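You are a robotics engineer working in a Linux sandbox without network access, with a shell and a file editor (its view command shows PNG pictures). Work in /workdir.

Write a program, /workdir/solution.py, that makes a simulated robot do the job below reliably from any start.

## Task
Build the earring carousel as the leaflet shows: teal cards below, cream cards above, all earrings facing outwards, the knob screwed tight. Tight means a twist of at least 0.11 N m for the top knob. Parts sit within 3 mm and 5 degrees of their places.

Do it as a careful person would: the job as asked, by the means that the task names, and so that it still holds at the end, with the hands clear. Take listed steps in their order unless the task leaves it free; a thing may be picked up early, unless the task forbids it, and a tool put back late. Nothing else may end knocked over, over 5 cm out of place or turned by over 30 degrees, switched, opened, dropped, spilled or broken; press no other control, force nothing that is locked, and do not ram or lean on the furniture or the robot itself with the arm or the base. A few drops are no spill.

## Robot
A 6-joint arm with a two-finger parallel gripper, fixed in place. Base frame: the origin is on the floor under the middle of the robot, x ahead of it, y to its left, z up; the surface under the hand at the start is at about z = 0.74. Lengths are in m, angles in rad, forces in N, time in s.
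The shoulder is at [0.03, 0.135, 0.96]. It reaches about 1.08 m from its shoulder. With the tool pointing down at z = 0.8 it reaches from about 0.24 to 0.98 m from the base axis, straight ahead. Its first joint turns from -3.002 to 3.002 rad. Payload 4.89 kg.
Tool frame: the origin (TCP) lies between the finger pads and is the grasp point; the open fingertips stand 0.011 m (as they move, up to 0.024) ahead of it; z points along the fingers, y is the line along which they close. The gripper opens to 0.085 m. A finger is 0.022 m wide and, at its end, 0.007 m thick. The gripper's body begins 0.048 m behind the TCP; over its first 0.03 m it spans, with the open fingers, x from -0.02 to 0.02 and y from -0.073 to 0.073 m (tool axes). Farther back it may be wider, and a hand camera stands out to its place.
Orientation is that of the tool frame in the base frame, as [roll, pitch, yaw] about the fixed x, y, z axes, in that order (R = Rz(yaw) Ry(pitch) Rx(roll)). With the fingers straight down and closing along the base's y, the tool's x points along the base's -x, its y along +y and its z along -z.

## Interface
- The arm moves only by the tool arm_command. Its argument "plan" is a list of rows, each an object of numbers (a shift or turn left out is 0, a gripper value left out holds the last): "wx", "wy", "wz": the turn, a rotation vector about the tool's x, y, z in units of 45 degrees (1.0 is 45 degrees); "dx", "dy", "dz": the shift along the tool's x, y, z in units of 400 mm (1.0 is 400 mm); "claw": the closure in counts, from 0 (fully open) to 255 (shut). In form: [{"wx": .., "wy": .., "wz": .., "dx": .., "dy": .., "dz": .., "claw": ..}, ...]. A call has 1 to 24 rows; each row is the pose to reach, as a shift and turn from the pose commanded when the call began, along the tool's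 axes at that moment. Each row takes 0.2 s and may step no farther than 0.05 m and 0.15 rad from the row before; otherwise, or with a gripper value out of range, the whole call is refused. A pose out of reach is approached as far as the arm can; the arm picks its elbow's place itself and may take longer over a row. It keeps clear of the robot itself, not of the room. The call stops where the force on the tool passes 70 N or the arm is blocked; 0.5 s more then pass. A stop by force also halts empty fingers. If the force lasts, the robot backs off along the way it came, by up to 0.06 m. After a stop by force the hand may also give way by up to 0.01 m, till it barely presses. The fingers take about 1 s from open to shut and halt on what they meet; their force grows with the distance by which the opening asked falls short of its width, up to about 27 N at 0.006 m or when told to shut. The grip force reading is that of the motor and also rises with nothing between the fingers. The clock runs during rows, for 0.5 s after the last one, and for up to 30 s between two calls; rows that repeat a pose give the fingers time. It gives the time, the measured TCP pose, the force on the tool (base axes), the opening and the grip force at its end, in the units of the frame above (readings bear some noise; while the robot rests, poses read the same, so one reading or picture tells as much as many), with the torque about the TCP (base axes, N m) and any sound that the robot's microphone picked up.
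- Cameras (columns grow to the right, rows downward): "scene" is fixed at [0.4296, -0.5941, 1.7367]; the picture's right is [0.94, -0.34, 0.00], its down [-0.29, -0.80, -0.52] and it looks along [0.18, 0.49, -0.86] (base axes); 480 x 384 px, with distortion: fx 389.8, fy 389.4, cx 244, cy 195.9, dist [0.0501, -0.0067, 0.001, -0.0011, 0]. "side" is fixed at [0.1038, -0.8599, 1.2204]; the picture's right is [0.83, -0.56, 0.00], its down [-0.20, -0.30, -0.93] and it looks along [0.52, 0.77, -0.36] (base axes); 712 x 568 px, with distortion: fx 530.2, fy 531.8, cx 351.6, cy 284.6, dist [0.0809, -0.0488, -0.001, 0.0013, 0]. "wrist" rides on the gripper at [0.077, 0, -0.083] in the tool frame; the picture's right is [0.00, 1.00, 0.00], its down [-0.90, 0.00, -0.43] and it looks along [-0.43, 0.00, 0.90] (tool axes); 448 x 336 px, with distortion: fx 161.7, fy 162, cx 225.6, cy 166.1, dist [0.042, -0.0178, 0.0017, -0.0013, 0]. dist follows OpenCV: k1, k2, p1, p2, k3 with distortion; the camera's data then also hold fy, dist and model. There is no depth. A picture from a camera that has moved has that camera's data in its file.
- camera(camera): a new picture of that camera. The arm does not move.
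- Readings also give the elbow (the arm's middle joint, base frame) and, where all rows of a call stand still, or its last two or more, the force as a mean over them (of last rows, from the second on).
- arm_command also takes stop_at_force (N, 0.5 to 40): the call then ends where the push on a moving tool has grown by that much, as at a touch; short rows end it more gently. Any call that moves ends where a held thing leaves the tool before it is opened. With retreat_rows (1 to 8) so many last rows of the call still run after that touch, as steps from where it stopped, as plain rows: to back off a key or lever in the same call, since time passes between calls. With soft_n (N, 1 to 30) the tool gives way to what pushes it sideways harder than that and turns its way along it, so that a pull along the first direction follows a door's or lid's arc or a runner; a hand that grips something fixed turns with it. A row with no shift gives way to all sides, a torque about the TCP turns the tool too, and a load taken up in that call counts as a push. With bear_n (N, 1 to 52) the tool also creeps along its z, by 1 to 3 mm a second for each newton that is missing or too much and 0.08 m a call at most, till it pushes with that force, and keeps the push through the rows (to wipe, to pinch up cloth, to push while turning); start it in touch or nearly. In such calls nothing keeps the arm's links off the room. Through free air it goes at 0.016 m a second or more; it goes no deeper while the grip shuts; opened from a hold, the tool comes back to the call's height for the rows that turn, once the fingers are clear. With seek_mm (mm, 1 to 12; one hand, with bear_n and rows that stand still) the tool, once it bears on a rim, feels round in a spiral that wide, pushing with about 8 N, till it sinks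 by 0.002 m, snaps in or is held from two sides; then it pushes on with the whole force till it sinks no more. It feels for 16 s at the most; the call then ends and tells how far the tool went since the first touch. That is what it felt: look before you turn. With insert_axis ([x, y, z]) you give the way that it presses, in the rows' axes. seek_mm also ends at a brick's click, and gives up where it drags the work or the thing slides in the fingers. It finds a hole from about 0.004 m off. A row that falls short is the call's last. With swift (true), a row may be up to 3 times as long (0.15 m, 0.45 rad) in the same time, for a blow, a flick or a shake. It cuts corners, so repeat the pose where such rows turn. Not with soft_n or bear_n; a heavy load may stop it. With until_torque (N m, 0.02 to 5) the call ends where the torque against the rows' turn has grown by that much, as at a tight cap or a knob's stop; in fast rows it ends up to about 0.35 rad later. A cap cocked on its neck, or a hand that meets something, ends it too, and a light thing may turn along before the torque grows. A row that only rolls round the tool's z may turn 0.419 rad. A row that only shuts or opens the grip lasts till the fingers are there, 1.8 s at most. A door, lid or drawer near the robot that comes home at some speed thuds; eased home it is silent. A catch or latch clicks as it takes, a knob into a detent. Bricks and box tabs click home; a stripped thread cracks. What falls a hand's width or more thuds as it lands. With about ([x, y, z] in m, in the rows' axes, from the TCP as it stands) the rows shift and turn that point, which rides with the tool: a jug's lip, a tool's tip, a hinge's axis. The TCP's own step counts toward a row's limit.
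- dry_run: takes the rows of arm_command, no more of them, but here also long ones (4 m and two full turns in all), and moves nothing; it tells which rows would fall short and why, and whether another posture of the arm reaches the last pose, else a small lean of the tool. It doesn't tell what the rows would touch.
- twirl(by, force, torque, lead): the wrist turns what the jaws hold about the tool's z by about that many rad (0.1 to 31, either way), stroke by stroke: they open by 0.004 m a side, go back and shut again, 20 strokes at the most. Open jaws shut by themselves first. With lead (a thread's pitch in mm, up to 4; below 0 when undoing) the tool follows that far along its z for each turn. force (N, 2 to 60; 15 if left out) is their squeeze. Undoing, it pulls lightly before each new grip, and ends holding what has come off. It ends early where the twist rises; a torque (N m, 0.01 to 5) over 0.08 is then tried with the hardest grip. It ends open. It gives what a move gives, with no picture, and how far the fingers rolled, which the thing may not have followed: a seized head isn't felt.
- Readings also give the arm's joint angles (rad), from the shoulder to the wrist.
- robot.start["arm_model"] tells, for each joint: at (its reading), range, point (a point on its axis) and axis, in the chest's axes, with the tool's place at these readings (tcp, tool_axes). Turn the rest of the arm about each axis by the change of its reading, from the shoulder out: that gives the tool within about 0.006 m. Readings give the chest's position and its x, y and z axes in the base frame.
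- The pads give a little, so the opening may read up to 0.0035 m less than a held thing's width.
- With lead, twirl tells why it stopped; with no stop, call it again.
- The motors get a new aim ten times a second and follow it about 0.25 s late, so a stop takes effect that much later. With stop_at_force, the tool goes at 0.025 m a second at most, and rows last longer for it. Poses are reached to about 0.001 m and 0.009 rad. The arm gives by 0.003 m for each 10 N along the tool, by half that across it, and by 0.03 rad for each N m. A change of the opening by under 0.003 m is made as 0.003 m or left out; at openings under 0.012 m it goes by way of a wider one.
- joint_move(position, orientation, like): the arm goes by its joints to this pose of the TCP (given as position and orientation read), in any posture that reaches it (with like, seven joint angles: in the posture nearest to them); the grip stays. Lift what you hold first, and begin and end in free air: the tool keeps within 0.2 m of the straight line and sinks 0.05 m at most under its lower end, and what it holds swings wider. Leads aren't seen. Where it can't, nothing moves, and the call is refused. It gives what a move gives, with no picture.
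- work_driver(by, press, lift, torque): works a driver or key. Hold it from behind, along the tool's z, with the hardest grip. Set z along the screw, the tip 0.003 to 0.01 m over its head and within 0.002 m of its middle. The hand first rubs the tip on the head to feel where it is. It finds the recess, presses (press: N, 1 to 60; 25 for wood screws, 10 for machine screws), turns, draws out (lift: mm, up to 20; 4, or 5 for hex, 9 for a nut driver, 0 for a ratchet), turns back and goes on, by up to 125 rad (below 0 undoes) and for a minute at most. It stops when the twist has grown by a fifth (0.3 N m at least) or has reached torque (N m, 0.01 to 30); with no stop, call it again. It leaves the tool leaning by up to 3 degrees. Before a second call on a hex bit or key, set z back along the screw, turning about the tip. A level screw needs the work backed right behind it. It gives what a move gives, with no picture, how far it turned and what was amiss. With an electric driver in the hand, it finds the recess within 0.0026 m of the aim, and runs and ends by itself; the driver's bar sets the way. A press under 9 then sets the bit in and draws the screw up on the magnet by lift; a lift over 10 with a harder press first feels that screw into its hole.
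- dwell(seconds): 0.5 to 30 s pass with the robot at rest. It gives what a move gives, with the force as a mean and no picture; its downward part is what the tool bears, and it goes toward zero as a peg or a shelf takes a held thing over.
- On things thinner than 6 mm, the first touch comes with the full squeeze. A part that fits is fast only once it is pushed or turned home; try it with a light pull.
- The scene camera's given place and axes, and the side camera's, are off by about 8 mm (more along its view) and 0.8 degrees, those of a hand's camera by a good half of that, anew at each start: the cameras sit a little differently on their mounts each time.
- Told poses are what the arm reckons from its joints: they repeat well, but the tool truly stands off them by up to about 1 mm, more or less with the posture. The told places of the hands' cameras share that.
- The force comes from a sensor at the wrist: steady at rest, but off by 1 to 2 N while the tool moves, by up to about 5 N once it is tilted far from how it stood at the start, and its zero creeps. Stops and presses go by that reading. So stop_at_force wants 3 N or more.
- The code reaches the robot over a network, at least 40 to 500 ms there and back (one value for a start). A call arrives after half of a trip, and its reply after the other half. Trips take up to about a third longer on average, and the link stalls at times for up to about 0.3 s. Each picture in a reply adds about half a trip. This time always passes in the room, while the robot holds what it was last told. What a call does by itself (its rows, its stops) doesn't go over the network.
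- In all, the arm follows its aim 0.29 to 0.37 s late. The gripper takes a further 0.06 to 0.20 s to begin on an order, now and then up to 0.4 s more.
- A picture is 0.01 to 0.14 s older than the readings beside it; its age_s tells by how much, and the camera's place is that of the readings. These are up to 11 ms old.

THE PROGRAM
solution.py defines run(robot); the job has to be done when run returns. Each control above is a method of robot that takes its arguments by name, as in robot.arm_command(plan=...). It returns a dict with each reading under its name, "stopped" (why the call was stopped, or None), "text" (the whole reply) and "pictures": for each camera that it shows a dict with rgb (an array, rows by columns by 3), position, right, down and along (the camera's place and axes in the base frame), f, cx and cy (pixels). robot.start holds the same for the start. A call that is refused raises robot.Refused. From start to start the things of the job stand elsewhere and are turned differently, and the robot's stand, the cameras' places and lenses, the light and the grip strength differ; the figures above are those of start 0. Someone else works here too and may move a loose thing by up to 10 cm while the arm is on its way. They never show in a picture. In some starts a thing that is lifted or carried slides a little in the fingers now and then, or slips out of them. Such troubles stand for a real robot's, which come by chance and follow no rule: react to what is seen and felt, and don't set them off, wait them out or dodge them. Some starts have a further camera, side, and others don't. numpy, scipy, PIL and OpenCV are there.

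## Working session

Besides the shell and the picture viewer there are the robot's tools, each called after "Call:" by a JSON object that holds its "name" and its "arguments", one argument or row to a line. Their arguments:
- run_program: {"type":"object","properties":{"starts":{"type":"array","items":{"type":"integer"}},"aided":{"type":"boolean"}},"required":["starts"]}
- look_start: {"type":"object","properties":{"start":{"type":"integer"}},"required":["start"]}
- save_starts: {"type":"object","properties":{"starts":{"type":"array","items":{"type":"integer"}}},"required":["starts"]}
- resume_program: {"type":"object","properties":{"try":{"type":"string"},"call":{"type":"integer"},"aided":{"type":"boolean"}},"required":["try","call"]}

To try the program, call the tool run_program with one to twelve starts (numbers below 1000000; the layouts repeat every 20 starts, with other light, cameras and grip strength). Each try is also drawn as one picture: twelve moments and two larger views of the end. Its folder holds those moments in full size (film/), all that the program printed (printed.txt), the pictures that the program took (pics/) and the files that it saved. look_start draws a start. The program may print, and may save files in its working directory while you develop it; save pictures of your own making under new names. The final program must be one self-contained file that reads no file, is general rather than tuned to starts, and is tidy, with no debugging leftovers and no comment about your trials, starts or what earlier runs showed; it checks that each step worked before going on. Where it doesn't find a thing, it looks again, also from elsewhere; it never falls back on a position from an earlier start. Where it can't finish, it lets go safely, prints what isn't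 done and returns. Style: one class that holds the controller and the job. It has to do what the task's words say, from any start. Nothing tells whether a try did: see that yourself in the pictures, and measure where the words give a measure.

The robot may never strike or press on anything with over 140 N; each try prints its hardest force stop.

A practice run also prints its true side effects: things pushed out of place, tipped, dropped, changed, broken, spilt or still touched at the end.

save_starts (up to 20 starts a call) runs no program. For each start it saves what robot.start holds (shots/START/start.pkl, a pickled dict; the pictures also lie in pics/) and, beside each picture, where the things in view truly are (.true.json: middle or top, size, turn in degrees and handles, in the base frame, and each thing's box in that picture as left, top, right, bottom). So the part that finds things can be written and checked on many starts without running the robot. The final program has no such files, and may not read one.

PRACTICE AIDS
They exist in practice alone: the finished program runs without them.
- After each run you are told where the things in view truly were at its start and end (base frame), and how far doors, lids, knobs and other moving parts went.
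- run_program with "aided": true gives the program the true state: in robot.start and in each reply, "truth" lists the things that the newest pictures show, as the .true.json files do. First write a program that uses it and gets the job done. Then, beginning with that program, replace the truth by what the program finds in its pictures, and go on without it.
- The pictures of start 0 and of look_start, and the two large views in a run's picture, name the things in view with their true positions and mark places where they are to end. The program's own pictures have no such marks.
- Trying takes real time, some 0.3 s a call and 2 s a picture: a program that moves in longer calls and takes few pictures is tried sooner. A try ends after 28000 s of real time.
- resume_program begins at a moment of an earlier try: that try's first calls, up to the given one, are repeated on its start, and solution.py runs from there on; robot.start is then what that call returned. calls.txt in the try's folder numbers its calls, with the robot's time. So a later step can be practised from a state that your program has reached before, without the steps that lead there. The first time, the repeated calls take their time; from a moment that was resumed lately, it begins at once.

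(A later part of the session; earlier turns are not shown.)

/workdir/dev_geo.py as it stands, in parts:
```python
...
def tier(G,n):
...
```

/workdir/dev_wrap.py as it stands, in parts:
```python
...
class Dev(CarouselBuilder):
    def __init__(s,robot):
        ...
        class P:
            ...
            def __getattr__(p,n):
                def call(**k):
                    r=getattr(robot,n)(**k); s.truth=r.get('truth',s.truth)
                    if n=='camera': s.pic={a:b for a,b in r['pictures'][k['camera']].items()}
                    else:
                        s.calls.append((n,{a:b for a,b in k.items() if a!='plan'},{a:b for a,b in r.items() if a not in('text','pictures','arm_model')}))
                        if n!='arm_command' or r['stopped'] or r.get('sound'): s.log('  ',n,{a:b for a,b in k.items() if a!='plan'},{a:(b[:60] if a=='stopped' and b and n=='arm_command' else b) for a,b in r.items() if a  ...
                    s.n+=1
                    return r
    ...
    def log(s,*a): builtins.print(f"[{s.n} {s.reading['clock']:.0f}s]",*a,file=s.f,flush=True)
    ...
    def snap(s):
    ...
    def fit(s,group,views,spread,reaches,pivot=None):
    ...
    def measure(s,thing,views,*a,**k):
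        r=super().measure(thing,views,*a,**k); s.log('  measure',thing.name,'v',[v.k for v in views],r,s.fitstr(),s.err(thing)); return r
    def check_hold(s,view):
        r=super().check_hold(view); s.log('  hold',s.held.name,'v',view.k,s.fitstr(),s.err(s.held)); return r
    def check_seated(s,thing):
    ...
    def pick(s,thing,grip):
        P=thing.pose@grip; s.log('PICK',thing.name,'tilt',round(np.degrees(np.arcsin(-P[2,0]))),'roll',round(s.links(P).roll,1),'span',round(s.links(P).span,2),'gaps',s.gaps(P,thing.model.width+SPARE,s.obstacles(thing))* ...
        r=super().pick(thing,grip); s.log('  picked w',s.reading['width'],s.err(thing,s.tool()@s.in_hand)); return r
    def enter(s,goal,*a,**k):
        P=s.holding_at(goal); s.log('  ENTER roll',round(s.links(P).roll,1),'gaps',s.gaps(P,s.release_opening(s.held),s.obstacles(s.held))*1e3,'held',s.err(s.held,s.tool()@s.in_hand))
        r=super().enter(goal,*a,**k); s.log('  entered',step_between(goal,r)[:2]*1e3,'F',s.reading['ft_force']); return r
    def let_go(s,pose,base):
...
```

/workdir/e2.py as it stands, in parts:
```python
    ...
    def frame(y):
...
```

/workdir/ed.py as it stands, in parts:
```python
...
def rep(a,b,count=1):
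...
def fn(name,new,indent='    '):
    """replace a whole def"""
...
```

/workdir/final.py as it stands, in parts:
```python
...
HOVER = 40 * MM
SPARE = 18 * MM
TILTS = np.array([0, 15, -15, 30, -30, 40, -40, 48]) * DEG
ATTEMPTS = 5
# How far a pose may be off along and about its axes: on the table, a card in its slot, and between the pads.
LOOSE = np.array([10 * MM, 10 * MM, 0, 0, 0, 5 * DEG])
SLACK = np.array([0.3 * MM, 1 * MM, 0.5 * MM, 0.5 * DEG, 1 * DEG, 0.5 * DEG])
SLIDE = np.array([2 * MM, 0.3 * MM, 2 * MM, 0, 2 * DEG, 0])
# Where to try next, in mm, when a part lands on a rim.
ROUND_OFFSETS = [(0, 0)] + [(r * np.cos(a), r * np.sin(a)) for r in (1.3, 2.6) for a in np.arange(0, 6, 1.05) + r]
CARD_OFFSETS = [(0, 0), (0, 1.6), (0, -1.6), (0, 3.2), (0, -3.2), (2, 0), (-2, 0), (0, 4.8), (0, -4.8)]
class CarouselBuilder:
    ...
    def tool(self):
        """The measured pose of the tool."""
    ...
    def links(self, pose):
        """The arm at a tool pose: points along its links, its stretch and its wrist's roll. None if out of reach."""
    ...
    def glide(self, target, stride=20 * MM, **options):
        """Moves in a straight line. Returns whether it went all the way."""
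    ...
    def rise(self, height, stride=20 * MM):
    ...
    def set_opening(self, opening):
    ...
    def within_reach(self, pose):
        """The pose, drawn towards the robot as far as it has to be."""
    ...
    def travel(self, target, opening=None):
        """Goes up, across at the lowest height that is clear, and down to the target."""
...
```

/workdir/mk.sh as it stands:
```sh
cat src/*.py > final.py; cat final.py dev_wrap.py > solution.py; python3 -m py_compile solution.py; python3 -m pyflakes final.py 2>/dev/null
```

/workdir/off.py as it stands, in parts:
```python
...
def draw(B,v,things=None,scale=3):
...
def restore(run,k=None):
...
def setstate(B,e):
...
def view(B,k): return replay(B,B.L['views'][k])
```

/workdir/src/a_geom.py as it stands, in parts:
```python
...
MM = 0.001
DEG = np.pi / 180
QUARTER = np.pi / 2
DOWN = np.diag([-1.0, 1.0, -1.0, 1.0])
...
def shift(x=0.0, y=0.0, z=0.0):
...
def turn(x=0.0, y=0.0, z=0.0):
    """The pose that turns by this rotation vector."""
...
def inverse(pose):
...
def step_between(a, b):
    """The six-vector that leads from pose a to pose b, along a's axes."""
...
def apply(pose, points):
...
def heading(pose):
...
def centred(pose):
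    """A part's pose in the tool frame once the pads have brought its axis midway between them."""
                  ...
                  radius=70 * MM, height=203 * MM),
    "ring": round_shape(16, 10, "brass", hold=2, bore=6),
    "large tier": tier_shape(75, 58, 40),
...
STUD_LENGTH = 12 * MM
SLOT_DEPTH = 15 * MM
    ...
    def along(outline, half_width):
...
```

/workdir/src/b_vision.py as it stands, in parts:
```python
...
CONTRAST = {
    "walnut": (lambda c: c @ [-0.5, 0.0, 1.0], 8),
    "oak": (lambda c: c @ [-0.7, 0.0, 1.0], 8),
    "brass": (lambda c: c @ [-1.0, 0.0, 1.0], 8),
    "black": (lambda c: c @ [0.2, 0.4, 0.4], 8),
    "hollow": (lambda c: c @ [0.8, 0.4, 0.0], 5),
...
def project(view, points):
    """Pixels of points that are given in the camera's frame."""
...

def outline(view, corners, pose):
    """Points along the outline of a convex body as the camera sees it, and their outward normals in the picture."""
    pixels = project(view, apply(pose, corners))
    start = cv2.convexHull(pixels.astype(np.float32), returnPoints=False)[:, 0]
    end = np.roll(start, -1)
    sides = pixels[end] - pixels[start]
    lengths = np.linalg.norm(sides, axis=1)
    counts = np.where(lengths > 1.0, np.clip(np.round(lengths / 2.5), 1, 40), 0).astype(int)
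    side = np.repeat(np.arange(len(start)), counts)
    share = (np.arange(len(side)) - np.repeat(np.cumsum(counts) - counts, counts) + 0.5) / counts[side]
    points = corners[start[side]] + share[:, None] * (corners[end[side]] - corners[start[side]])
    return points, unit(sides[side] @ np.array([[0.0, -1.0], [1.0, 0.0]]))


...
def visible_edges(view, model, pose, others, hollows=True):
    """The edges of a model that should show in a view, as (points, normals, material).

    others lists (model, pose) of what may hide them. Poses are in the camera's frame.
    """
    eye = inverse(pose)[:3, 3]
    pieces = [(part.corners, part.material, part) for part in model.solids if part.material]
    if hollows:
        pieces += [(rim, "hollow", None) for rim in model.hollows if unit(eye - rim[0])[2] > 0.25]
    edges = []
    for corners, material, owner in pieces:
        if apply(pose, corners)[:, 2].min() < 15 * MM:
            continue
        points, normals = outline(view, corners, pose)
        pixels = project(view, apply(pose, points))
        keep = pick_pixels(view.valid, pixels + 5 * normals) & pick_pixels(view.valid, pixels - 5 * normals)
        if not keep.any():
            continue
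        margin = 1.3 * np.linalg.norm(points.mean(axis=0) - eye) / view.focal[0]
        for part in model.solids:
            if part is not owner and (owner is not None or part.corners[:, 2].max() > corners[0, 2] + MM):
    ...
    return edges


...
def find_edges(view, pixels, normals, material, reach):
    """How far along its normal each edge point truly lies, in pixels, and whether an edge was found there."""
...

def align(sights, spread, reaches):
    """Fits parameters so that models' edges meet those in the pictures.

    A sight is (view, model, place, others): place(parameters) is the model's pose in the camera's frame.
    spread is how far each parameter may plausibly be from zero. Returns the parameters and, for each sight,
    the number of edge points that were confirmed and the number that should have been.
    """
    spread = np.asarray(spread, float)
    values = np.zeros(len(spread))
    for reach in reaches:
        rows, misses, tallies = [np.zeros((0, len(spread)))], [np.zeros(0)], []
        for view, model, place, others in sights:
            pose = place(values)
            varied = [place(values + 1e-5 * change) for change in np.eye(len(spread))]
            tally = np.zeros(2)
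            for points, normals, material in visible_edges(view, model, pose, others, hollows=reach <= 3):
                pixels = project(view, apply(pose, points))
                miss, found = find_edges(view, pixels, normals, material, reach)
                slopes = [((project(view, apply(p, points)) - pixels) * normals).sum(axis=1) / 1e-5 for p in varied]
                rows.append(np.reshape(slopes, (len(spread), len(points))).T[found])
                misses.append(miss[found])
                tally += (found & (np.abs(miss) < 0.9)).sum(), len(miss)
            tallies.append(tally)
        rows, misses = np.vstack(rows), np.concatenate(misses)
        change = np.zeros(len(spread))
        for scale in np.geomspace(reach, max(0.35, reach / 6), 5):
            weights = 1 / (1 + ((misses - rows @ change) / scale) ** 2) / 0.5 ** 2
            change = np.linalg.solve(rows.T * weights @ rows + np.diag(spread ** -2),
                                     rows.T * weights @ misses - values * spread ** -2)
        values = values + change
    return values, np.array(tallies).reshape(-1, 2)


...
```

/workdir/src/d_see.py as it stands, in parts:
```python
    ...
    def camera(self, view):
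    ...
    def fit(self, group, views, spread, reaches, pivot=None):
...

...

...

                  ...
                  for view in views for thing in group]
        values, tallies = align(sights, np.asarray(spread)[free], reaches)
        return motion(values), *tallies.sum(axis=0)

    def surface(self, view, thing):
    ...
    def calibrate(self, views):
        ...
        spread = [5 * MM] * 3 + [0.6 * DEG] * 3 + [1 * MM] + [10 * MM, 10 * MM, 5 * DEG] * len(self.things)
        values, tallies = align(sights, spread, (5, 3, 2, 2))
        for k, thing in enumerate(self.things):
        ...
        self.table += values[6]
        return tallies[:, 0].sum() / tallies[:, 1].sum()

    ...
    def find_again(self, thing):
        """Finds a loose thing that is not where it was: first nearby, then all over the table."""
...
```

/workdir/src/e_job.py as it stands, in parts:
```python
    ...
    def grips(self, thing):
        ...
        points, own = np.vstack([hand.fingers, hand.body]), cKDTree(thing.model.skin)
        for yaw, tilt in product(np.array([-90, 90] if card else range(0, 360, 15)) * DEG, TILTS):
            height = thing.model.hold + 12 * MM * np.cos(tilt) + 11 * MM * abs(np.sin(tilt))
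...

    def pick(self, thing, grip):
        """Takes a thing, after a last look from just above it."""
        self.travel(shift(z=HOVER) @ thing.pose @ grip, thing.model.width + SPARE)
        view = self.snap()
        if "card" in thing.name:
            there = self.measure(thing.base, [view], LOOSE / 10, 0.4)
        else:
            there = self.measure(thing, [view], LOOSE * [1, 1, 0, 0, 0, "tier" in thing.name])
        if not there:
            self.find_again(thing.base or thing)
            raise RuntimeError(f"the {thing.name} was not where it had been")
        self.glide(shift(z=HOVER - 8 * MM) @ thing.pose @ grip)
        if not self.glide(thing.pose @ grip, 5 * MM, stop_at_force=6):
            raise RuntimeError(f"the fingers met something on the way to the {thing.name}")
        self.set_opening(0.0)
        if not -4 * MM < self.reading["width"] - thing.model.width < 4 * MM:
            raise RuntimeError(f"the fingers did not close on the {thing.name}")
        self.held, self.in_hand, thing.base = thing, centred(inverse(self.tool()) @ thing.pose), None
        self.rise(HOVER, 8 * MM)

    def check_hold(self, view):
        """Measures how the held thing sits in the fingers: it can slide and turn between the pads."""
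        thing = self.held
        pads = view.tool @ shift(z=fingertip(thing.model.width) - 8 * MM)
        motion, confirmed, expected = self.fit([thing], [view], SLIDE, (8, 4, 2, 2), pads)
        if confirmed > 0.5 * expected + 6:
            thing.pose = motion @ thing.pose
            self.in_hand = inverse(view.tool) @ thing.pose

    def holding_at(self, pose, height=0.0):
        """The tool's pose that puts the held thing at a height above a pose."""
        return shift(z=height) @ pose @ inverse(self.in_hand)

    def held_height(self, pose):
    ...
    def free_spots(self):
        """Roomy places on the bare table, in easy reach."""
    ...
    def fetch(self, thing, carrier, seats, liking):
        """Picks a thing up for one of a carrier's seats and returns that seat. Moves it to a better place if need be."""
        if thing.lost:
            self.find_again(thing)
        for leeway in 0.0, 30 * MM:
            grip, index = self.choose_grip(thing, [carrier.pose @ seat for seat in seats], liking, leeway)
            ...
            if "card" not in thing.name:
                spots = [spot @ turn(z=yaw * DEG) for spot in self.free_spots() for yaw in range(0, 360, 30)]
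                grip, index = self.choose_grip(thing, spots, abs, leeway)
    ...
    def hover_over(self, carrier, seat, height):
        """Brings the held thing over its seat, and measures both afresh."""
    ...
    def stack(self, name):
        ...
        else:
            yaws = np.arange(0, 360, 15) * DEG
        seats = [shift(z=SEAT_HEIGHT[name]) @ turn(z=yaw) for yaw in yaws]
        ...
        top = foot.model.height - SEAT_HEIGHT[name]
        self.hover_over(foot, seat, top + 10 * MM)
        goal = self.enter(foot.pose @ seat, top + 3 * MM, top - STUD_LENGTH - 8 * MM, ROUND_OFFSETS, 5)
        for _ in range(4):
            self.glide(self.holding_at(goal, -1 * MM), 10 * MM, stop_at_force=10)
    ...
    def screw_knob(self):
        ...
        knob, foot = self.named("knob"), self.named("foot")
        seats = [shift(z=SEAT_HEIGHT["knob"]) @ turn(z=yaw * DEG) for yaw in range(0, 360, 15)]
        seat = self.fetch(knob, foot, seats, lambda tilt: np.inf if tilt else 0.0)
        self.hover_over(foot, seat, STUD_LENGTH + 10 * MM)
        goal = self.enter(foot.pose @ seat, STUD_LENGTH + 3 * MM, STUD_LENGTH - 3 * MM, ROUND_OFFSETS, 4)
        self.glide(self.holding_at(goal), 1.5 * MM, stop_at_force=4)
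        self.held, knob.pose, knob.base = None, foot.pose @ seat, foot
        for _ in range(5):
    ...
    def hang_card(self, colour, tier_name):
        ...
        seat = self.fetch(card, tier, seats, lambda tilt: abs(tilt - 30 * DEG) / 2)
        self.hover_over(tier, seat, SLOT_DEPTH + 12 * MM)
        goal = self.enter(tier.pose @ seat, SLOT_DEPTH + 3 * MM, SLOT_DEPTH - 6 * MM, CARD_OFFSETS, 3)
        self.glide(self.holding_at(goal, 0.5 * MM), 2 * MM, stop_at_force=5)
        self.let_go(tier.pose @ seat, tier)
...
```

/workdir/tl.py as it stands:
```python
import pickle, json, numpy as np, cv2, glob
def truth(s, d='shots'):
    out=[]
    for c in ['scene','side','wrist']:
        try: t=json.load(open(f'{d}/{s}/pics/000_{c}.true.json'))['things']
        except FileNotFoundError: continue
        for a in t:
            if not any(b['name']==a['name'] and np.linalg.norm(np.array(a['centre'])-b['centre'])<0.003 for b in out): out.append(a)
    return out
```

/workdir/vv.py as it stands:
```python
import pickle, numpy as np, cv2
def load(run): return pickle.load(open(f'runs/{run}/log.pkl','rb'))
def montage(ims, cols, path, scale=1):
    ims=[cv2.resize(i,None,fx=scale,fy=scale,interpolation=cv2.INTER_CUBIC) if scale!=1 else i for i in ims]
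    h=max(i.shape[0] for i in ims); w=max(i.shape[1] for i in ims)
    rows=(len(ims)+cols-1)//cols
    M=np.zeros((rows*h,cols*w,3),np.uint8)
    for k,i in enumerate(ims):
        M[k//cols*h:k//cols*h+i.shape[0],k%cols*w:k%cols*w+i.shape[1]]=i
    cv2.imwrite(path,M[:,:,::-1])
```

```bash
cd /workdir; grep -v "spot" runs/011_start0/log.txt | cut -c1-250 | sed -n '1,24p'; echo; grep -v "spot" runs/011_start1/log.txt | cut -c1-250 | sed -n '1,44p;$p'
```

```text
[25 60s]   calib 1.0 [ 1.   2.1  2.1 -1.7 -0.5  4.5] 0.74
[31 80s]   calib 0.97 [ 0.8  3.6  2.8  2.  -1.9  4.9] 0.7401
[33 89s]   measure rack v [15] True 54/54 move [0. 0. 0. 0. 0. 0.] err [-0.2 -0.5  0.6] yaw 0.0 tilt 0
[35 93s]   measure rack v [16] True 54/54 move [-0.5 -0.4  0.   0.   0.   0.1] err [-0.3 -0.   0.6] yaw 0.0 tilt 0
[35 93s] found ['t', 'c', 'o', 't', 'c', 'c', 't', 't', 'o', 'c']
[35 93s]     small tier err [-0.3  0.1  0.1] yaw 0.0 tilt 0
[35 93s]     foot err [ 0.2 -0.1 -0.4] yaw 0.0 tilt 0
[35 93s]     large tier err [-0.1 -0.1  0.1] yaw 0.3 tilt 0
[35 93s]     rack err [-101.2  385.5    0.6] yaw 0.0 tilt 0
[35 93s]     rack err [-0.3 -0.   0.6] yaw 0.0 tilt 0
[35 93s]     ring err [0.4 0.1 0.1] yaw 0.0 tilt 0
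[35 93s]     spacer err [-0.4  0.   0.6] yaw 0.0 tilt 0
[35 93s]     knob err [-0.7 -1.3  0.1] yaw 0.0 tilt 0
[35 93s] PICK ring tilt 40 roll -0.7 span 0.62 gaps [20. 20. 20. 20. 20. 20.]
[37 100s]   measure ring v [17] True 58/70 move [-0.8  0.3  0.   0.   0.   0. ] err [-0.4  0.4  0.1] yaw 0.0 tilt 0
[41 107s]   picked w 0.0328 err [-0.   0.5 -0. ] yaw 0.0 tilt 0
[44 114s]   hold ring v 18 48/57 move [-1.8  0.2  2.6  0.   0.3  0. ] err [ 1.5  2.7 -0.6] yaw 0.0 tilt 0
[44 114s]   measure foot v [18] True 83/83 move [-0.3  0.2  0.   0.   0.  -0. ] err [-0.1  0.1 -0.4] yaw 0.0 tilt 0
[44 114s]   ENTER roll -1.9 gaps [11.2 17.7 20.  20.  20.  20. ] held err [ 1.5  2.7 -0.6] yaw 0.0 tilt 0
[45 115s]    arm_command {'stop_at_force': 5} {'stopped': 'stopped in row 14: the force on the tool changed by as much ', 'position': [0.5337, -0.0682, 0.9564], 'ft_force': [2.5, 1.5, -2.3], 'ft_torque': [0.22, -0.04, 0.01], 'width': 0.032, 'finger_f
[48 120s]    arm_command {'stop_at_force': 5} {'stopped': 'stopped in row 15: the force on the tool changed by as much ', 'position': [0.5338, -0.0671, 0.9529], 'ft_force': [0.9, 3.0, -1.6], 'ft_torque': [0.07, -0.04, -0.08], 'width': 0.0308, 'finger
[51 126s]    arm_command {'stop_at_force': 5} {'stopped': 'stopped in row 12: the force on the tool changed by as much ', 'position': [0.5325, -0.068, 0.9594], 'ft_force': [1.2, 3.0, -1.4], 'ft_torque': [0.11, -0.06, -0.06], 'width': 0.0308, 'finger_
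[54 131s]    arm_command {'stop_at_force': 5} {'stopped': 'stopped in row 8: the force on the tool changed by as much a', 'position': [0.5325, -0.0692, 0.9664], 'ft_force': [1.0, 2.3, -0.2], 'ft_torque': [0.12, -0.06, -0.06], 'width': 0.0308, 'finger
[57 135s]    arm_command {'stop_at_force': 5} {'stopped': 'stopped in row 6: the force on the tool changed by as much a', 'position': [0.533, -0.0707, 0.9682], 'ft_force': [0.8, 1.1, -1.1], 'ft_torque': [0.05, -0.01, -0.06], 'width': 0.0308, 'finger_

[17 37s]   calib 0.97 [  0.4   0.3   4.8   0.4 -14.8  -0.8] 0.7402
[23 63s]   calib 0.95 [ -1.6  -0.6   3.5  -1.  -11.6   0.5] 0.7404
[25 74s]   measure rack v [11] True 54/54 move [-0.3 -0.   0.   0.   0.   0. ] err [-0.4 -0.5  0.9] yaw 0.0 tilt 0
[27 78s]   measure rack v [12] True 54/54 move [-0.9 -0.2  0.   0.   0.   0. ] err [-0.1 -0.3  0.9] yaw 0.0 tilt 0
[27 78s] found ['t', 'c', 'o', 't', 'c', 'c', 't', 't', 'o', 'c']
[27 78s]     large tier err [-0.3 -0.4  0.4] yaw -0.2 tilt 0
[27 78s]     small tier err [-0.  -0.3  0.4] yaw -0.6 tilt 0
[27 78s]     foot err [-0.3  0.3 -0.1] yaw 0.0 tilt 0
[27 78s]     rack err [-56.4 466.5   0.9] yaw 0.0 tilt 0
[27 78s]     rack err [-0.1 -0.3  0.9] yaw 0.0 tilt 0
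[27 78s]     spacer err [-0.6 -0.1  0.9] yaw 0.0 tilt 0
[27 78s]     ring err [-0.2 -0.7  0.4] yaw 0.0 tilt 0
[27 78s]     knob err [-0.1 -1.3  0.4] yaw 0.0 tilt 0
[27 78s] PICK ring tilt 40 roll 1.8 span 0.53 gaps [20. 20. 20. 20. 20. 20.]
[29 84s]   measure ring v [13] True 54/65 move [ 0.6 -0.3  0.   0.   0.   0. ] err [ 0.4 -1.   0.4] yaw 0.0 tilt 0
[33 92s]   picked w 0.0328 err [ 0.1 -1.3  0.1] yaw 0.0 tilt 0
[35 97s]   hold ring v 14 27/39 move [-1.   0.1  2.  -0.   2.6  0. ] err [ 0.1 -1.9  0.1] yaw 0.0 tilt 0
[35 97s]   measure foot v [14] True 85/85 move [ 0.4  0.7  0.   0.   0.  -0. ] err [ 0.1  0.9 -0.1] yaw 0.0 tilt 0
[35 97s]   ENTER roll 1.2 gaps [10.5 20.  20.  20.  20.  20. ] held err [ 0.1 -1.9  0.1] yaw 0.0 tilt 0
[36 99s]    arm_command {'stop_at_force': 5} {'stopped': 'stopped in row 14: the force on the tool changed by as much ', 'position': [0.5221, -0.1925, 0.9546], 'ft_force': [0.1, 1.4, 0.3], 'ft_torque': [-0.14, 0.05, -0.04], 'width': 0.0313, 'finger_f
[39 104s]    arm_command {'stop_at_force': 5} {'stopped': 'stopped in row 11: the force on the tool changed by as much ', 'position': [0.5235, -0.1911, 0.9603], 'ft_force': [0.4, 1.0, 0.0], 'ft_torque': [-0.1, 0.09, -0.07], 'width': 0.031, 'finger_fo
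[42 109s]    arm_command {'stop_at_force': 5} {'stopped': 'stopped in row 12: the force on the tool changed by as much ', 'position': [0.5216, -0.1915, 0.9596], 'ft_force': [-0.2, -2.0, 0.3], 'ft_torque': [-0.2, 0.05, -0.04], 'width': 0.031, 'finger_
[45 114s]    arm_command {'stop_at_force': 5} {'stopped': 'stopped in row 15: the force on the tool changed by as much ', 'position': [0.5222, -0.1921, 0.9545], 'ft_force': [1.6, 0.5, -0.2], 'ft_torque': [-0.11, 0.1, -0.1], 'width': 0.031, 'finger_fo
[49 124s]   entered [-0.3 -1.3] F [-0.5, 1.1, 3.8]
[49 124s]    arm_command {'stop_at_force': 10} {'stopped': 'stopped in row 2: the force on the tool changed by as much a', 'position': [0.522, -0.1932, 0.9501], 'ft_force': [0.4, 0.5, -0.1], 'ft_torque': [-0.1, 0.08, -0.06], 'width': 0.031, 'finger_f
[50 125s]    arm_command {'stop_at_force': 10} {'stopped': 'stopped in row 2: the force on the tool changed by as much a', 'position': [0.522, -0.1937, 0.9466], 'ft_force': [1.4, -0.6, 0.9], 'ft_torque': [-0.05, -0.05, 0.03], 'width': 0.031, 'finger_
[52 134s]   let go at 0.0 F [0.8, -3.3, 2.2]
[56 139s]   measure foot v [15] True 154/165 move [-0.2 -0.5  0.   0.   0.   0.1] err [-0.1  0.4 -0.1] yaw 0.0 tilt 0
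[56 139s]   seated ring 21/32 move [-0.2 -0.1  0.4  0.   0.  -0. ] err [-0.1  0.4  0.4] yaw 0.0 tilt 0
[56 139s] PICK large tier tilt 48 roll 1.7 span 0.4 gaps [20. 20. 20. 20. 20. 20.]
[58 144s]   measure large tier v [16] True 384/431 move [ 0.2 -0.7  0.   0.   0.  -0. ] err [ 0.2 -0.9  0.4] yaw -0.2 tilt 0
[62 151s]   picked w 0.031 err [ 0.3 -1.2  0.4] yaw -7.2 tilt 0
[64 155s]   hold large tier v 17 143/215 move [ 0.2  0.1 -0.2  0.   0.3 -0. ] err [-0.  -1.4  0.7] yaw -7.4 tilt 0
[64 155s]   measure foot v [17] True 71/71 move [-0.   0.2  0.   0.   0.   0. ] err [-0.1  0.6 -0.1] yaw 0.0 tilt 0
[64 155s]   ENTER roll 1.2 gaps [20. 20. 20. 20. 20. 20.] held err [-0.  -1.4  0.7] yaw -7.4 tilt 0
[66 161s]   entered [-0.  0.] F [-1.3, 0.3, 0.9]
[67 168s]   let go at 0.0 F [-3.3, -0.9, 3.0]
[71 177s]   measure foot v [18] True 237/237 move [ 0.5 -0.5  0.   0.   0.   7.3] err [ 0.3 -0.9 -0.1] yaw 0.0 tilt 0
[71 177s]   measure large tier v [18] True 237/237 move [-0. -0.  0.  0.  0.  0.] err [-0.7 -0.9  0.4] yaw -0.1 tilt 0
[71 177s]   seated large tier 236/236 move [ 0.   0.  -0.6  0.   0.   0. ] err [-0.7 -0.9  0.4] yaw -0.1 tilt 0
[73 182s]   measure rack v [19] True 61/61 move [0.2 0.1 0.  0.  0.  0.1] err [-0.4 -0.4  0.9] yaw 0.0 tilt 0
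[73 182s]   measure teal card v [19] True 45/45 move [ 0.1  0.1 -0.3 -0.   0.7  0. ] err [ 1.2 -0.5  0.1] yaw 0.1 tilt 1
[73 182s] PICK teal card tilt 40 roll 0.9 span 0.64 gaps [20.  18.  20.  20.  20.   8.9]
[76 189s]   measure rack v [20] False 0/0 move [ 0. -0.  0.  0.  0.  0.] err [-0.4 -0.4  0.9] yaw 0.0 tilt 0
[111 274s] real 393 cpu 43 pics 34
```

```bash
cd /workdir && cat > show.py <<'EOF'
exec(open('off.py').read())
# usage: show.py scale cols run:k[:x0,y0,w,h] ...
sc=float(sys.argv[1]); cols=int(sys.argv[2]); ims=[]; cache={}
for a in sys.argv[3:]:
    p=a.split(':'); 
    if p[0] not in cache: cache[p[0]]=restore(p[0])
    B=cache[p[0]]; k=int(p[1].rstrip('r')); setstate(B,B.L['views'][k]); v=view(B,k)
    im=draw(B,v,scale=sc) if not p[1].endswith('r') else cv2.resize(np.clip(v.rgb,0,255).astype(np.uint8),None,fx=sc,fy=sc,interpolation=cv2.INTER_CUBIC)
    if len(p)>2: x,y,w,h=(int(int(q)*sc) for q in p[2].split(',')); im=im[y:y+h,x:x+w].copy()
    cv2.putText(im,a[:3]+a[9:].split(':')[0]+':'+p[1],(3,14),0,0.5,(255,255,0),1); ims.append(im)
montage(ims,cols,'v/a.png')
EOF
R0=011_start0; R1=011_start1; C=165,120,120,120; python3 show.py 4 4 $R0:17:165,70,120,120 $R0:18:$C $R1:13:165,70,120,120 $R1:14:$C $R1:15:165,90,120,120 $R1:17:$C $R1:19:165,90,120,120 $R1:20:165,80,120,120
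```

```text
(no output)
```

View /workdir/v/a.png

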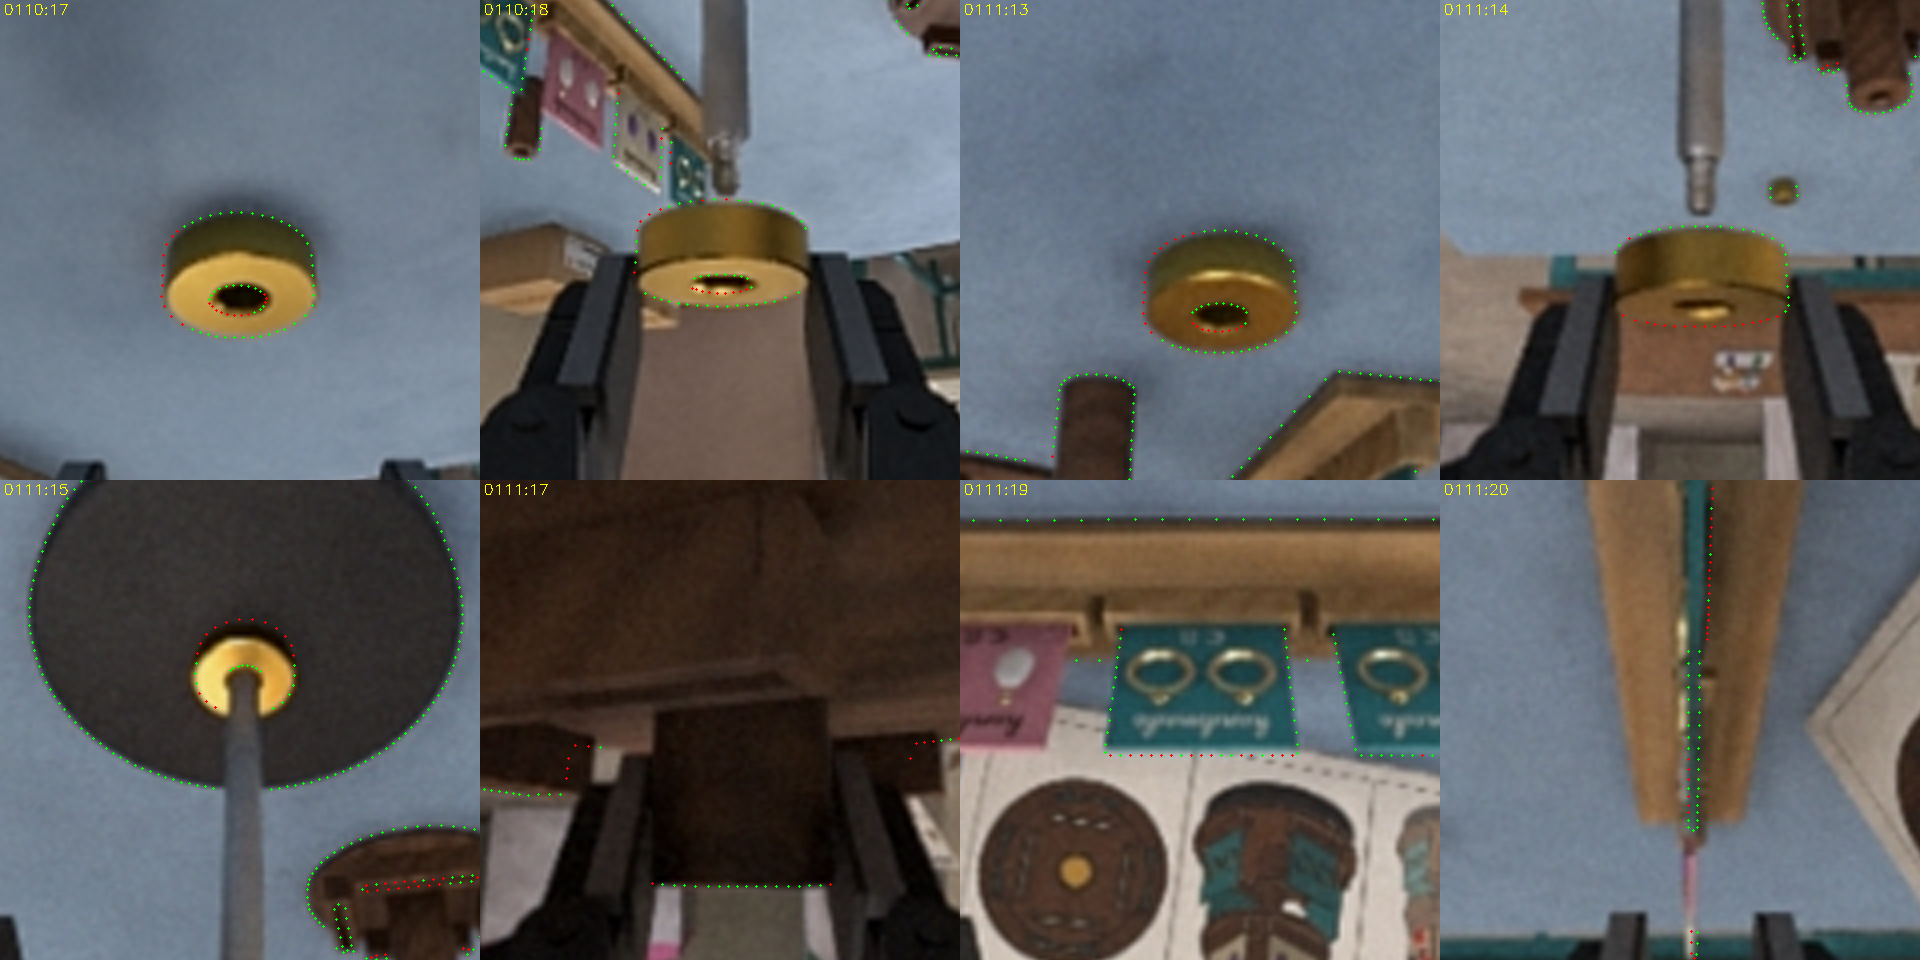

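```bash
cd /workdir && cat > calls.py <<'EOF'
import pickle,sys,numpy as np
run,name,a,b=sys.argv[1],sys.argv[2],float(sys.argv[3]),float(sys.argv[4])
L=pickle.load(open(f'runs/{run}/log.pkl','rb'))
for n,k,r in L['calls']:
    if a<=r.get('clock',-1)<=b:
        p=np.array(r['position']); m=[t for t in r.get('truth',[]) if name in t['name']]
        t=min(m,key=lambda t:np.linalg.norm(p-t['centre'])) if m else {}
        print(r['clock'],list(k.values()),'STOP' if r['stopped'] else '',r['position'],'F',r['ft_force'],'T',r['ft_torque'],'w',r['width'],t.get('centre'),t.get('yaw'),t.get('tilt'),r.get('sound',''))
EOF
python3 calls.py 011_start1 ring 88 136; python3 calls.py 011_start0 ring 112 165 | head -24
```

```text
88.0 [6]  [0.6156, 0.2289, 0.7669] F [0.4, 1.6, 1.6] T [-0.02, 0.13, -0.11] w 0.0511 [0.617, 0.223, 0.745] 160.0 0 
90.0 []  [0.6156, 0.229, 0.7669] F [0.2, 1.6, 1.5] T [-0.02, 0.11, -0.1] w 0.0328 [0.617, 0.223, 0.745] 160.0 0 
92.0 []  [0.6152, 0.2287, 0.8066] F [0.2, 0.8, -0.1] T [-0.03, 0.08, -0.08] w 0.0328 [0.617, 0.223, 0.785] 160.0 0 
97.3 []  [0.5223, -0.1941, 0.9793] F [0.2, 1.5, 0.6] T [-0.05, 0.07, -0.05] w 0.0328 [0.522, -0.2, 0.957] 144.0 0 
98.6 []  [0.5226, -0.1911, 0.9727] F [0.5, 2.0, 0.8] T [-0.07, 0.09, -0.07] w 0.0328 [0.523, -0.198, 0.951] 144.0 3 
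102.2 [5] STOP [0.5221, -0.1925, 0.9546] F [0.1, 1.4, 0.3] T [-0.14, 0.05, -0.04] w 0.0313 [0.522, -0.2, 0.933] 159.0 13 
103.2 []  [0.5226, -0.1914, 0.9732] F [0.4, 1.2, 0.5] T [-0.02, 0.1, -0.08] w 0.0313 [0.522, -0.199, 0.952] 159.0 13 
104.2 []  [0.5237, -0.1906, 0.9733] F [-0.1, 1.8, 0.4] T [-0.09, 0.04, -0.02] w 0.0313 [0.523, -0.198, 0.952] 159.0 13 
107.0 [5] STOP [0.5235, -0.1911, 0.9603] F [0.4, 1.0, 0.0] T [-0.1, 0.09, -0.07] w 0.031 [0.523, -0.2, 0.939] 159.0 13 
108.0 []  [0.5233, -0.1898, 0.9739] F [-0.4, 2.1, -0.5] T [-0.2, 0.02, 0.01] w 0.031 [0.523, -0.198, 0.952] 159.0 13 
109.1 []  [0.5219, -0.1901, 0.9734] F [-0.1, 1.7, -0.4] T [-0.16, 0.03, -0.02] w 0.031 [0.522, -0.198, 0.952] 159.0 13 
112.2 [5] STOP [0.5216, -0.1915, 0.9596] F [-0.2, -2.0, 0.3] T [-0.2, 0.05, -0.04] w 0.031 [0.521, -0.2, 0.938] 158.0 13 
113.2 []  [0.522, -0.1901, 0.9725] F [0.4, 1.7, 0.2] T [-0.1, 0.11, -0.11] w 0.031 [0.522, -0.198, 0.951] 158.0 13 
114.2 []  [0.5214, -0.1909, 0.9733] F [0.2, 1.8, 0.3] T [-0.12, 0.07, -0.07] w 0.031 [0.521, -0.199, 0.952] 158.0 13 
117.8 [5] STOP [0.5222, -0.1921, 0.9545] F [1.6, 0.5, -0.2] T [-0.11, 0.1, -0.1] w 0.031 [0.522, -0.2, 0.933] 158.0 13 
118.8 []  [0.5212, -0.1916, 0.9735] F [0.4, 1.8, -0.2] T [-0.14, 0.11, -0.09] w 0.031 [0.521, -0.2, 0.952] 158.0 13 
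119.8 []  [0.5219, -0.1922, 0.9735] F [0.6, 1.1, -0.1] T [-0.09, 0.11, -0.1] w 0.031 [0.522, -0.2, 0.952] 158.0 13 
123.6 [5]  [0.5221, -0.1928, 0.9515] F [-0.5, 1.1, 3.8] T [-0.09, 0.02, 0.0] w 0.031 [0.522, -0.201, 0.93] 158.0 13 
124.8 [10] STOP [0.522, -0.1932, 0.9501] F [0.4, 0.5, -0.1] T [-0.1, 0.08, -0.06] w 0.031 [0.522, -0.201, 0.93] 157.0 7 
126.2 [10] STOP [0.522, -0.1937, 0.9466] F [1.4, -0.6, 0.9] T [-0.05, -0.05, 0.03] w 0.031 [0.522, -0.202, 0.926] 157.0 6 
133.6 [10]  [0.522, -0.1937, 0.7832] F [0.8, -3.3, 2.2] T [-0.14, 0.11, -0.08] w 0.031 [0.522, -0.201, 0.763] 157.0 6 
135.8 []  [0.522, -0.1937, 0.7832] F [0.4, 1.4, 0.8] T [-0.06, 0.08, -0.08] w 0.0508 [0.522, -0.202, 0.761] 156.0 0 
112.9 []  [0.535, -0.0663, 0.9795] F [0.0, 0.4, -1.0] T [0.0, 0.0, -0.06] w 0.0328 [0.538, -0.06, 0.957] 69.0 0 
113.8 []  [0.5347, -0.0673, 0.9792] F [0.5, 0.1, -1.0] T [0.03, 0.05, -0.01] w 0.0328 [0.538, -0.061, 0.957] 69.0 0 
115.1 []  [0.5327, -0.0696, 0.9732] F [0.3, 0.9, -0.6] T [-0.08, 0.04, -0.07] w 0.0328 [0.536, -0.063, 0.951] 69.0 0 
118.5 [5] STOP [0.5337, -0.0682, 0.9564] F [2.5, 1.5, -2.3] T [0.22, -0.04, 0.01] w 0.032 [0.537, -0.061, 0.934] 77.0 10 
119.4 []  [0.5329, -0.0691, 0.9737] F [0.2, 0.0, -1.9] T [0.11, -0.04, -0.06] w 0.0308 [0.537, -0.062, 0.952] 84.0 11 
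120.4 []  [0.5334, -0.0684, 0.9738] F [-0.2, -0.1, -1.8] T [0.13, -0.05, -0.06] w 0.0308 [0.537, -0.061, 0.952] 84.0 11 
124.3 [5] STOP [0.5338, -0.0671, 0.9529] F [0.9, 3.0, -1.6] T [0.07, -0.04, -0.08] w 0.0308 [0.538, -0.06, 0.931] 84.0 11 
125.5 []  [0.5335, -0.0682, 0.9741] F [1.1, 0.2, -1.8] T [0.1, 0.06, 0.03] w 0.0308 [0.538, -0.061, 0.952] 84.0 11 
126.4 []  [0.5325, -0.069, 0.9737] F [1.0, 0.5, -1.5] T [0.03, 0.08, 0.01] w 0.0308 [0.536, -0.062, 0.952] 84.0 11 
129.4 [5] STOP [0.5325, -0.068, 0.9594] F [1.2, 3.0, -1.4] T [0.11, -0.06, -0.06] w 0.0308 [0.537, -0.061, 0.937] 84.0 11 
130.4 []  [0.5322, -0.0688, 0.974] F [0.0, 0.0, -1.9] T [0.12, -0.05, -0.05] w 0.0308 [0.536, -0.062, 0.952] 84.0 11 
131.4 []  [0.5319, -0.0697, 0.9737] F [-0.1, 0.1, -1.7] T [0.09, -0.05, -0.07] w 0.0308 [0.536, -0.063, 0.952] 84.0 11 
133.5 [5] STOP [0.5325, -0.0692, 0.9664] F [1.0, 2.3, -0.2] T [0.12, -0.06, -0.06] w 0.0308 [0.537, -0.062, 0.944] 84.0 11 
134.5 []  [0.5315, -0.0698, 0.9736] F [0.4, 0.2, -2.0] T [0.1, -0.03, -0.03] w 0.0308 [0.535, -0.063, 0.952] 84.0 11 
135.4 []  [0.5323, -0.071, 0.9736] F [0.0, 0.6, -1.6] T [0.05, -0.03, -0.08] w 0.0308 [0.536, -0.064, 0.952] 84.0 11 
137.3 [5] STOP [0.533, -0.0707, 0.9682] F [0.8, 1.1, -1.1] T [0.05, -0.01, -0.06] w 0.0308 [0.537, -0.064, 0.946] 84.0 11 
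138.3 []  [0.5327, -0.0705, 0.9741] F [0.7, 0.4, -1.6] T [0.05, 0.04, -0.03] w 0.0308 [0.537, -0.064, 0.952] 84.0 11 
139.3 []  [0.534, -0.07, 0.9738] F [0.2, 0.6, -1.6] T [0.04, 0.0, -0.06] w 0.0308 [0.538, -0.063, 0.952] 84.0 11 
141.8 [5] STOP [0.5339, -0.0693, 0.9626] F [0.7, 2.5, -1.8] T [0.1, 0.0, -0.03] w 0.0308 [0.538, -0.062, 0.941] 84.0 11 
142.8 []  [0.5334, -0.0705, 0.9745] F [0.4, 0.3, -2.0] T [0.09, -0.02, -0.05] w 0.0308 [0.537, -0.063, 0.952] 84.0 11 
143.7 []  [0.5339, -0.0693, 0.9742] F [0.1, 0.1, -2.0] T [0.11, -0.04, -0.06] w 0.0308 [0.538, -0.062, 0.952] 84.0 11 
147.3 [5] STOP [0.5336, -0.0683, 0.9563] F [0.0, 0.9, -0.6] T [0.0, 0.03, -0.05] w 0.0308 [0.538, -0.061, 0.934] 84.0 11 
148.4 [] STOP [0.5343, -0.0691, 0.9738] F [0.4, 0.4, -1.5] T [0.08, -0.03, -0.05] w 0.0 [0.538, -0.06, 0.761] 143.0 0 
151.3 []  [0.528, -0.08, 1.0101] F [0.4, 0.3, -0.4] T [-0.02, 0.06, -0.03] w 0.0851 [0.538, -0.06, 0.761] 143.0 0 
```

```bash
cd /workdir && python3 - <<'EOF'
from ed import *
rep('hold=2, bore=6)','hold=2, bore=5.5)')
rep('''

def outline(''','''

def cut_near(corners, pose):
    """The corners of what is left of a prism in front of the camera."""
    depth = apply(pose, corners)[:, 2] - 20 * MM
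    low, high = np.split(np.arange(len(corners)), 2)
    start, end = np.r_[low, high, low], np.r_[np.roll(low, 1), np.roll(high, 1), high]
    start, end = (ends[depth[start] * depth[end] < 0] for ends in (start, end))
    share = depth[start] / (depth[start] - depth[end])
    return np.vstack([corners[depth >= 0], corners[start] + share[:, None] * (corners[end] - corners[start])])


def outline(''')
rep('''        if apply(pose, corners)[:, 2].min() < 15 * MM:
            continue
''','''        corners = cut_near(corners, pose)
        if len(corners) < 4:
            continue
''')
fn('align','''
def align(sights, spread, reaches):
    """Fits parameters so that models' edges meet those in the pictures.

    A sight is (view, model, place, others): place(parameters) is the model's pose in the camera's frame.
    spread is how far each parameter may plausibly be from zero. Glare and blur make all edges of a material seem
    to lie a little farther in or out, so that is fitted along. Returns the parameters, the number of edge points
    that were confirmed and the number that should have been.
    """
    count = len(spread)
    values, firmness = np.zeros(count), np.r_[spread, np.full(len(CONTRAST), 0.5)] ** -2
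    for reach in reaches:
        rows, misses, expected = [np.zeros((0, len(firmness)))], [np.zeros(0)], 0
        for view, model, place, others in sights:
            pose = place(values)
            varied = [place(values + 1e-5 * change) for change in np.eye(count)]
            for points, normals, material in visible_edges(view, model, pose, others, hollows=reach <= 3):
                pixels = project(view, apply(pose, points))
                miss, found = find_edges(view, pixels, normals, material, reach)
                slopes = [((project(view, apply(p, points)) - pixels) * normals).sum(axis=1) / 1e-5 for p in varied]
                rows.append(np.transpose(slopes + [np.full(len(miss), m == material) for m in CONTRAST])[found])
                misses.append(miss[found])
                expected += len(miss)
        rows, misses = np.vstack(rows), np.concatenate(misses)
        change = np.zeros(len(firmness))
        for scale in np.geomspace(reach, max(0.35, reach / 6), 5):
            weights = 1 / (1 + ((misses - rows @ change) / scale) ** 2) / 0.5 ** 2
            change = np.linalg.solve(rows.T * weights @ rows + np.diag(firmness),
                                     rows.T * weights @ misses - np.r_[values, np.zeros(len(CONTRAST))] * firmness)
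        values = values + change[:count]
    return values, np.sum(np.abs(misses) < 0.9), expected
''',indent='')
rep('''        values, tallies = align(sights, np.asarray(spread)[free], reaches)
        return motion(values), *tallies.sum(axis=0)
''','''        values, confirmed, expected = align(sights, np.asarray(spread)[free], reaches)
        return motion(values), confirmed, expected
''')
rep('values, tallies = align(sights, spread, (5, 3, 2, 2))','values, confirmed, expected = align(sights, spread, (5, 3, 2, 2))')
rep('return tallies[:, 0].sum() / tallies[:, 1].sum()','return confirmed / (expected + 1)')
rep('np.array([-90, 90] if card else range(0, 360, 15)) * DEG, TILTS','[-QUARTER, QUARTER] if card else YAWS, TILTS')
rep('ATTEMPTS = 5\n','YAWS = np.arange(16) * np.pi / 8\nATTEMPTS = 5\n')
rep('yaws = np.arange(0, 360, 15) * DEG','yaws = YAWS')
rep('turn(z=yaw * DEG) for yaw in range(0, 360, 15)]','turn(z=yaw) for yaw in YAWS]')
rep('turn(z=yaw * DEG) for spot in self.free_spots() for yaw in range(0, 360, 30)]','turn(z=yaw) for spot in self.free_spots() for yaw in YAWS[::2]]')
fn('pick','''
    def pick(self, thing, grip):
        """Takes a thing, measuring it twice on the way down."""
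        views, card = [], "card" in thing.name
        for height in (HOVER,) if card else (3.5 * HOVER, HOVER):
            self.travel(self.within_reach(shift(z=height) @ thing.pose @ grip), thing.model.width + SPARE)
            views.append(self.snap())
            if card:
                there = self.measure(thing.base, views, LOOSE / 10, 0.4)
            else:
                there = self.measure(thing, views, [10 * MM, 10 * MM, (len(views) - 1) * MM, 0, 0, 5 * DEG])
            if not there:
                (thing.base or thing).lost = True
                raise RuntimeError(f"the {thing.name} is not where it was")
        self.glide(shift(z=HOVER - 8 * MM) @ thing.pose @ grip)
        if not self.glide(thing.pose @ grip, 5 * MM, stop_at_force=6):
            raise RuntimeError(f"the fingers met something on the way to the {thing.name}")
        self.set_opening(0.0)
        if not -4 * MM < self.reading["width"] - thing.model.width < 4 * MM:
            raise RuntimeError(f"the fingers did not close on the {thing.name}")
        self.held, self.in_hand, thing.base = thing, centred(inverse(self.tool()) @ thing.pose), None
        self.rise(HOVER, 8 * MM)
''')
fn('check_hold','''
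    def check_hold(self, view):
        """Measures how the held thing sits between the pads, where the picture shows that it has slid or turned."""
        thing = self.held
        side = apply(inverse(thing.pose), view.tool[:3, 3] + view.tool[:3, 1]) - apply(inverse(thing.pose), view.tool[:3, 3])
        contact = thing.pose @ shift(z=(thing.model.hold + thing.model.height) / 2) @ turn(z=np.arctan2(-side[0], side[1]))
        before = self.fit([thing], [view], np.zeros(6), (2,))[1]
        motion, confirmed, expected = self.fit([thing], [view], SLIDE, (10, 6, 3, 2, 2), contact)
        if confirmed > max(0.4 * expected, 1.25 * before) + 4:
            thing.pose = motion @ thing.pose
            self.in_hand = inverse(view.tool) @ thing.pose
''')
rep('SLIDE = np.array([2 * MM, 0.3 * MM, 2 * MM, 0, 2 * DEG, 0])','SLIDE = np.array([0.5 * MM, 0.3 * MM, 3 * MM, 0, 4 * DEG, 5 * DEG])')
fn('enter','''
    def enter(self, carrier, seat, rim, inside, offsets, force):
        """Lowers the held thing from over a rim until it is inside, both as heights over its seat.

        Where it lands on the rim, it is measured again and tried a little aside. Returns where it is heading.
        """
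        for offset in offsets:
            self.hover_over(carrier, seat, rim + 10 * MM)
            goal = carrier.pose @ seat @ shift(*np.multiply(offset, MM))
            self.glide(self.holding_at(goal, rim + 3 * MM))
            self.glide(self.holding_at(goal, inside - 4 * MM), 1.6 * MM, stop_at_force=force)
            if self.held_height(goal) < inside:
                return goal
            self.rise(rim + 10 * MM - self.held_height(goal))
        raise RuntimeError(f"the {self.held.name} does not go in")
''')
rep('''        self.hover_over(foot, seat, top + 10 * MM)
        goal = self.enter(foot.pose @ seat, top + 3 * MM, top - STUD_LENGTH - 8 * MM, ROUND_OFFSETS, 5)
''','''        goal = self.enter(foot, seat, top, top - STUD_LENGTH - 3 * MM, ROUND_OFFSETS, 8)
''')
rep('''        self.hover_over(foot, seat, STUD_LENGTH + 10 * MM)
        goal = self.enter(foot.pose @ seat, STUD_LENGTH + 3 * MM, STUD_LENGTH - 3 * MM, ROUND_OFFSETS, 4)
        self.glide(self.holding_at(goal), 1.5 * MM, stop_at_force=4)
''','''        self.enter(foot, seat, STUD_LENGTH, STUD_LENGTH - 3 * MM, ROUND_OFFSETS, 4)
''')
rep('''        self.hover_over(tier, seat, SLOT_DEPTH + 12 * MM)
        goal = self.enter(tier.pose @ seat, SLOT_DEPTH + 3 * MM, SLOT_DEPTH - 6 * MM, CARD_OFFSETS, 3)
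''','''        goal = self.enter(tier, seat, SLOT_DEPTH, SLOT_DEPTH - 4 * MM, CARD_OFFSETS, 3)
''')
rep("ROUND_OFFSETS = [(0, 0)] +","ROUND_OFFSETS = [(0, 0)] * 2 +")
rep('''        if thing.lost:
            self.find_again(thing)
''','''        if (thing.base or thing).lost:
            self.find_again(thing.base or thing)
''')
s=open('dev_wrap.py').read()
s=s.replace('''    def enter(s,goal,*a,**k):
        P=''','''    def enter(s,carrier,seat,*a,**k):
        goal=carrier.pose@seat; P=''').replace("super().enter(goal,*a,**k); s.log('  entered',step_between(goal,r)[:2]*1e3,","super().enter(carrier,seat,*a,**k); s.log('  entered',step_between(carrier.pose@seat,r)[:2]*1e3,'h',round(s.held_height(r)*1e3,1),")
s=s.replace("'roll',round(s.links(P).roll,1),'span'","'gyaw',round(np.degrees(heading(grip@DOWN)),1),'roll',round(s.links(P).roll,1),'span'")
s=s.replace("if n!='arm_command' or r['stopped'] or r.get('sound'): s.log(","if n=='arm_command' and (r['stopped'] or r.get('sound')): s.log('   STOP',list(k.values())[1:],str(r['stopped'])[11:52],r['position'],r['ft_force'],r['width'],r.get('sound',''))\n                        if n!='arm_command': s.log(")
s=s.replace("r=super().check_hold(view); s.log('  hold',","h=s.in_hand; b=s.fit([s.held],[view],np.zeros(6),(2,))[1]; r=super().check_hold(view); s.log('  hold','CHANGED' if h is not s.in_hand else 'kept',b,")
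open('dev_wrap.py','w').write(s)
EOF
sh mk.sh
```

```text
(no output)
```

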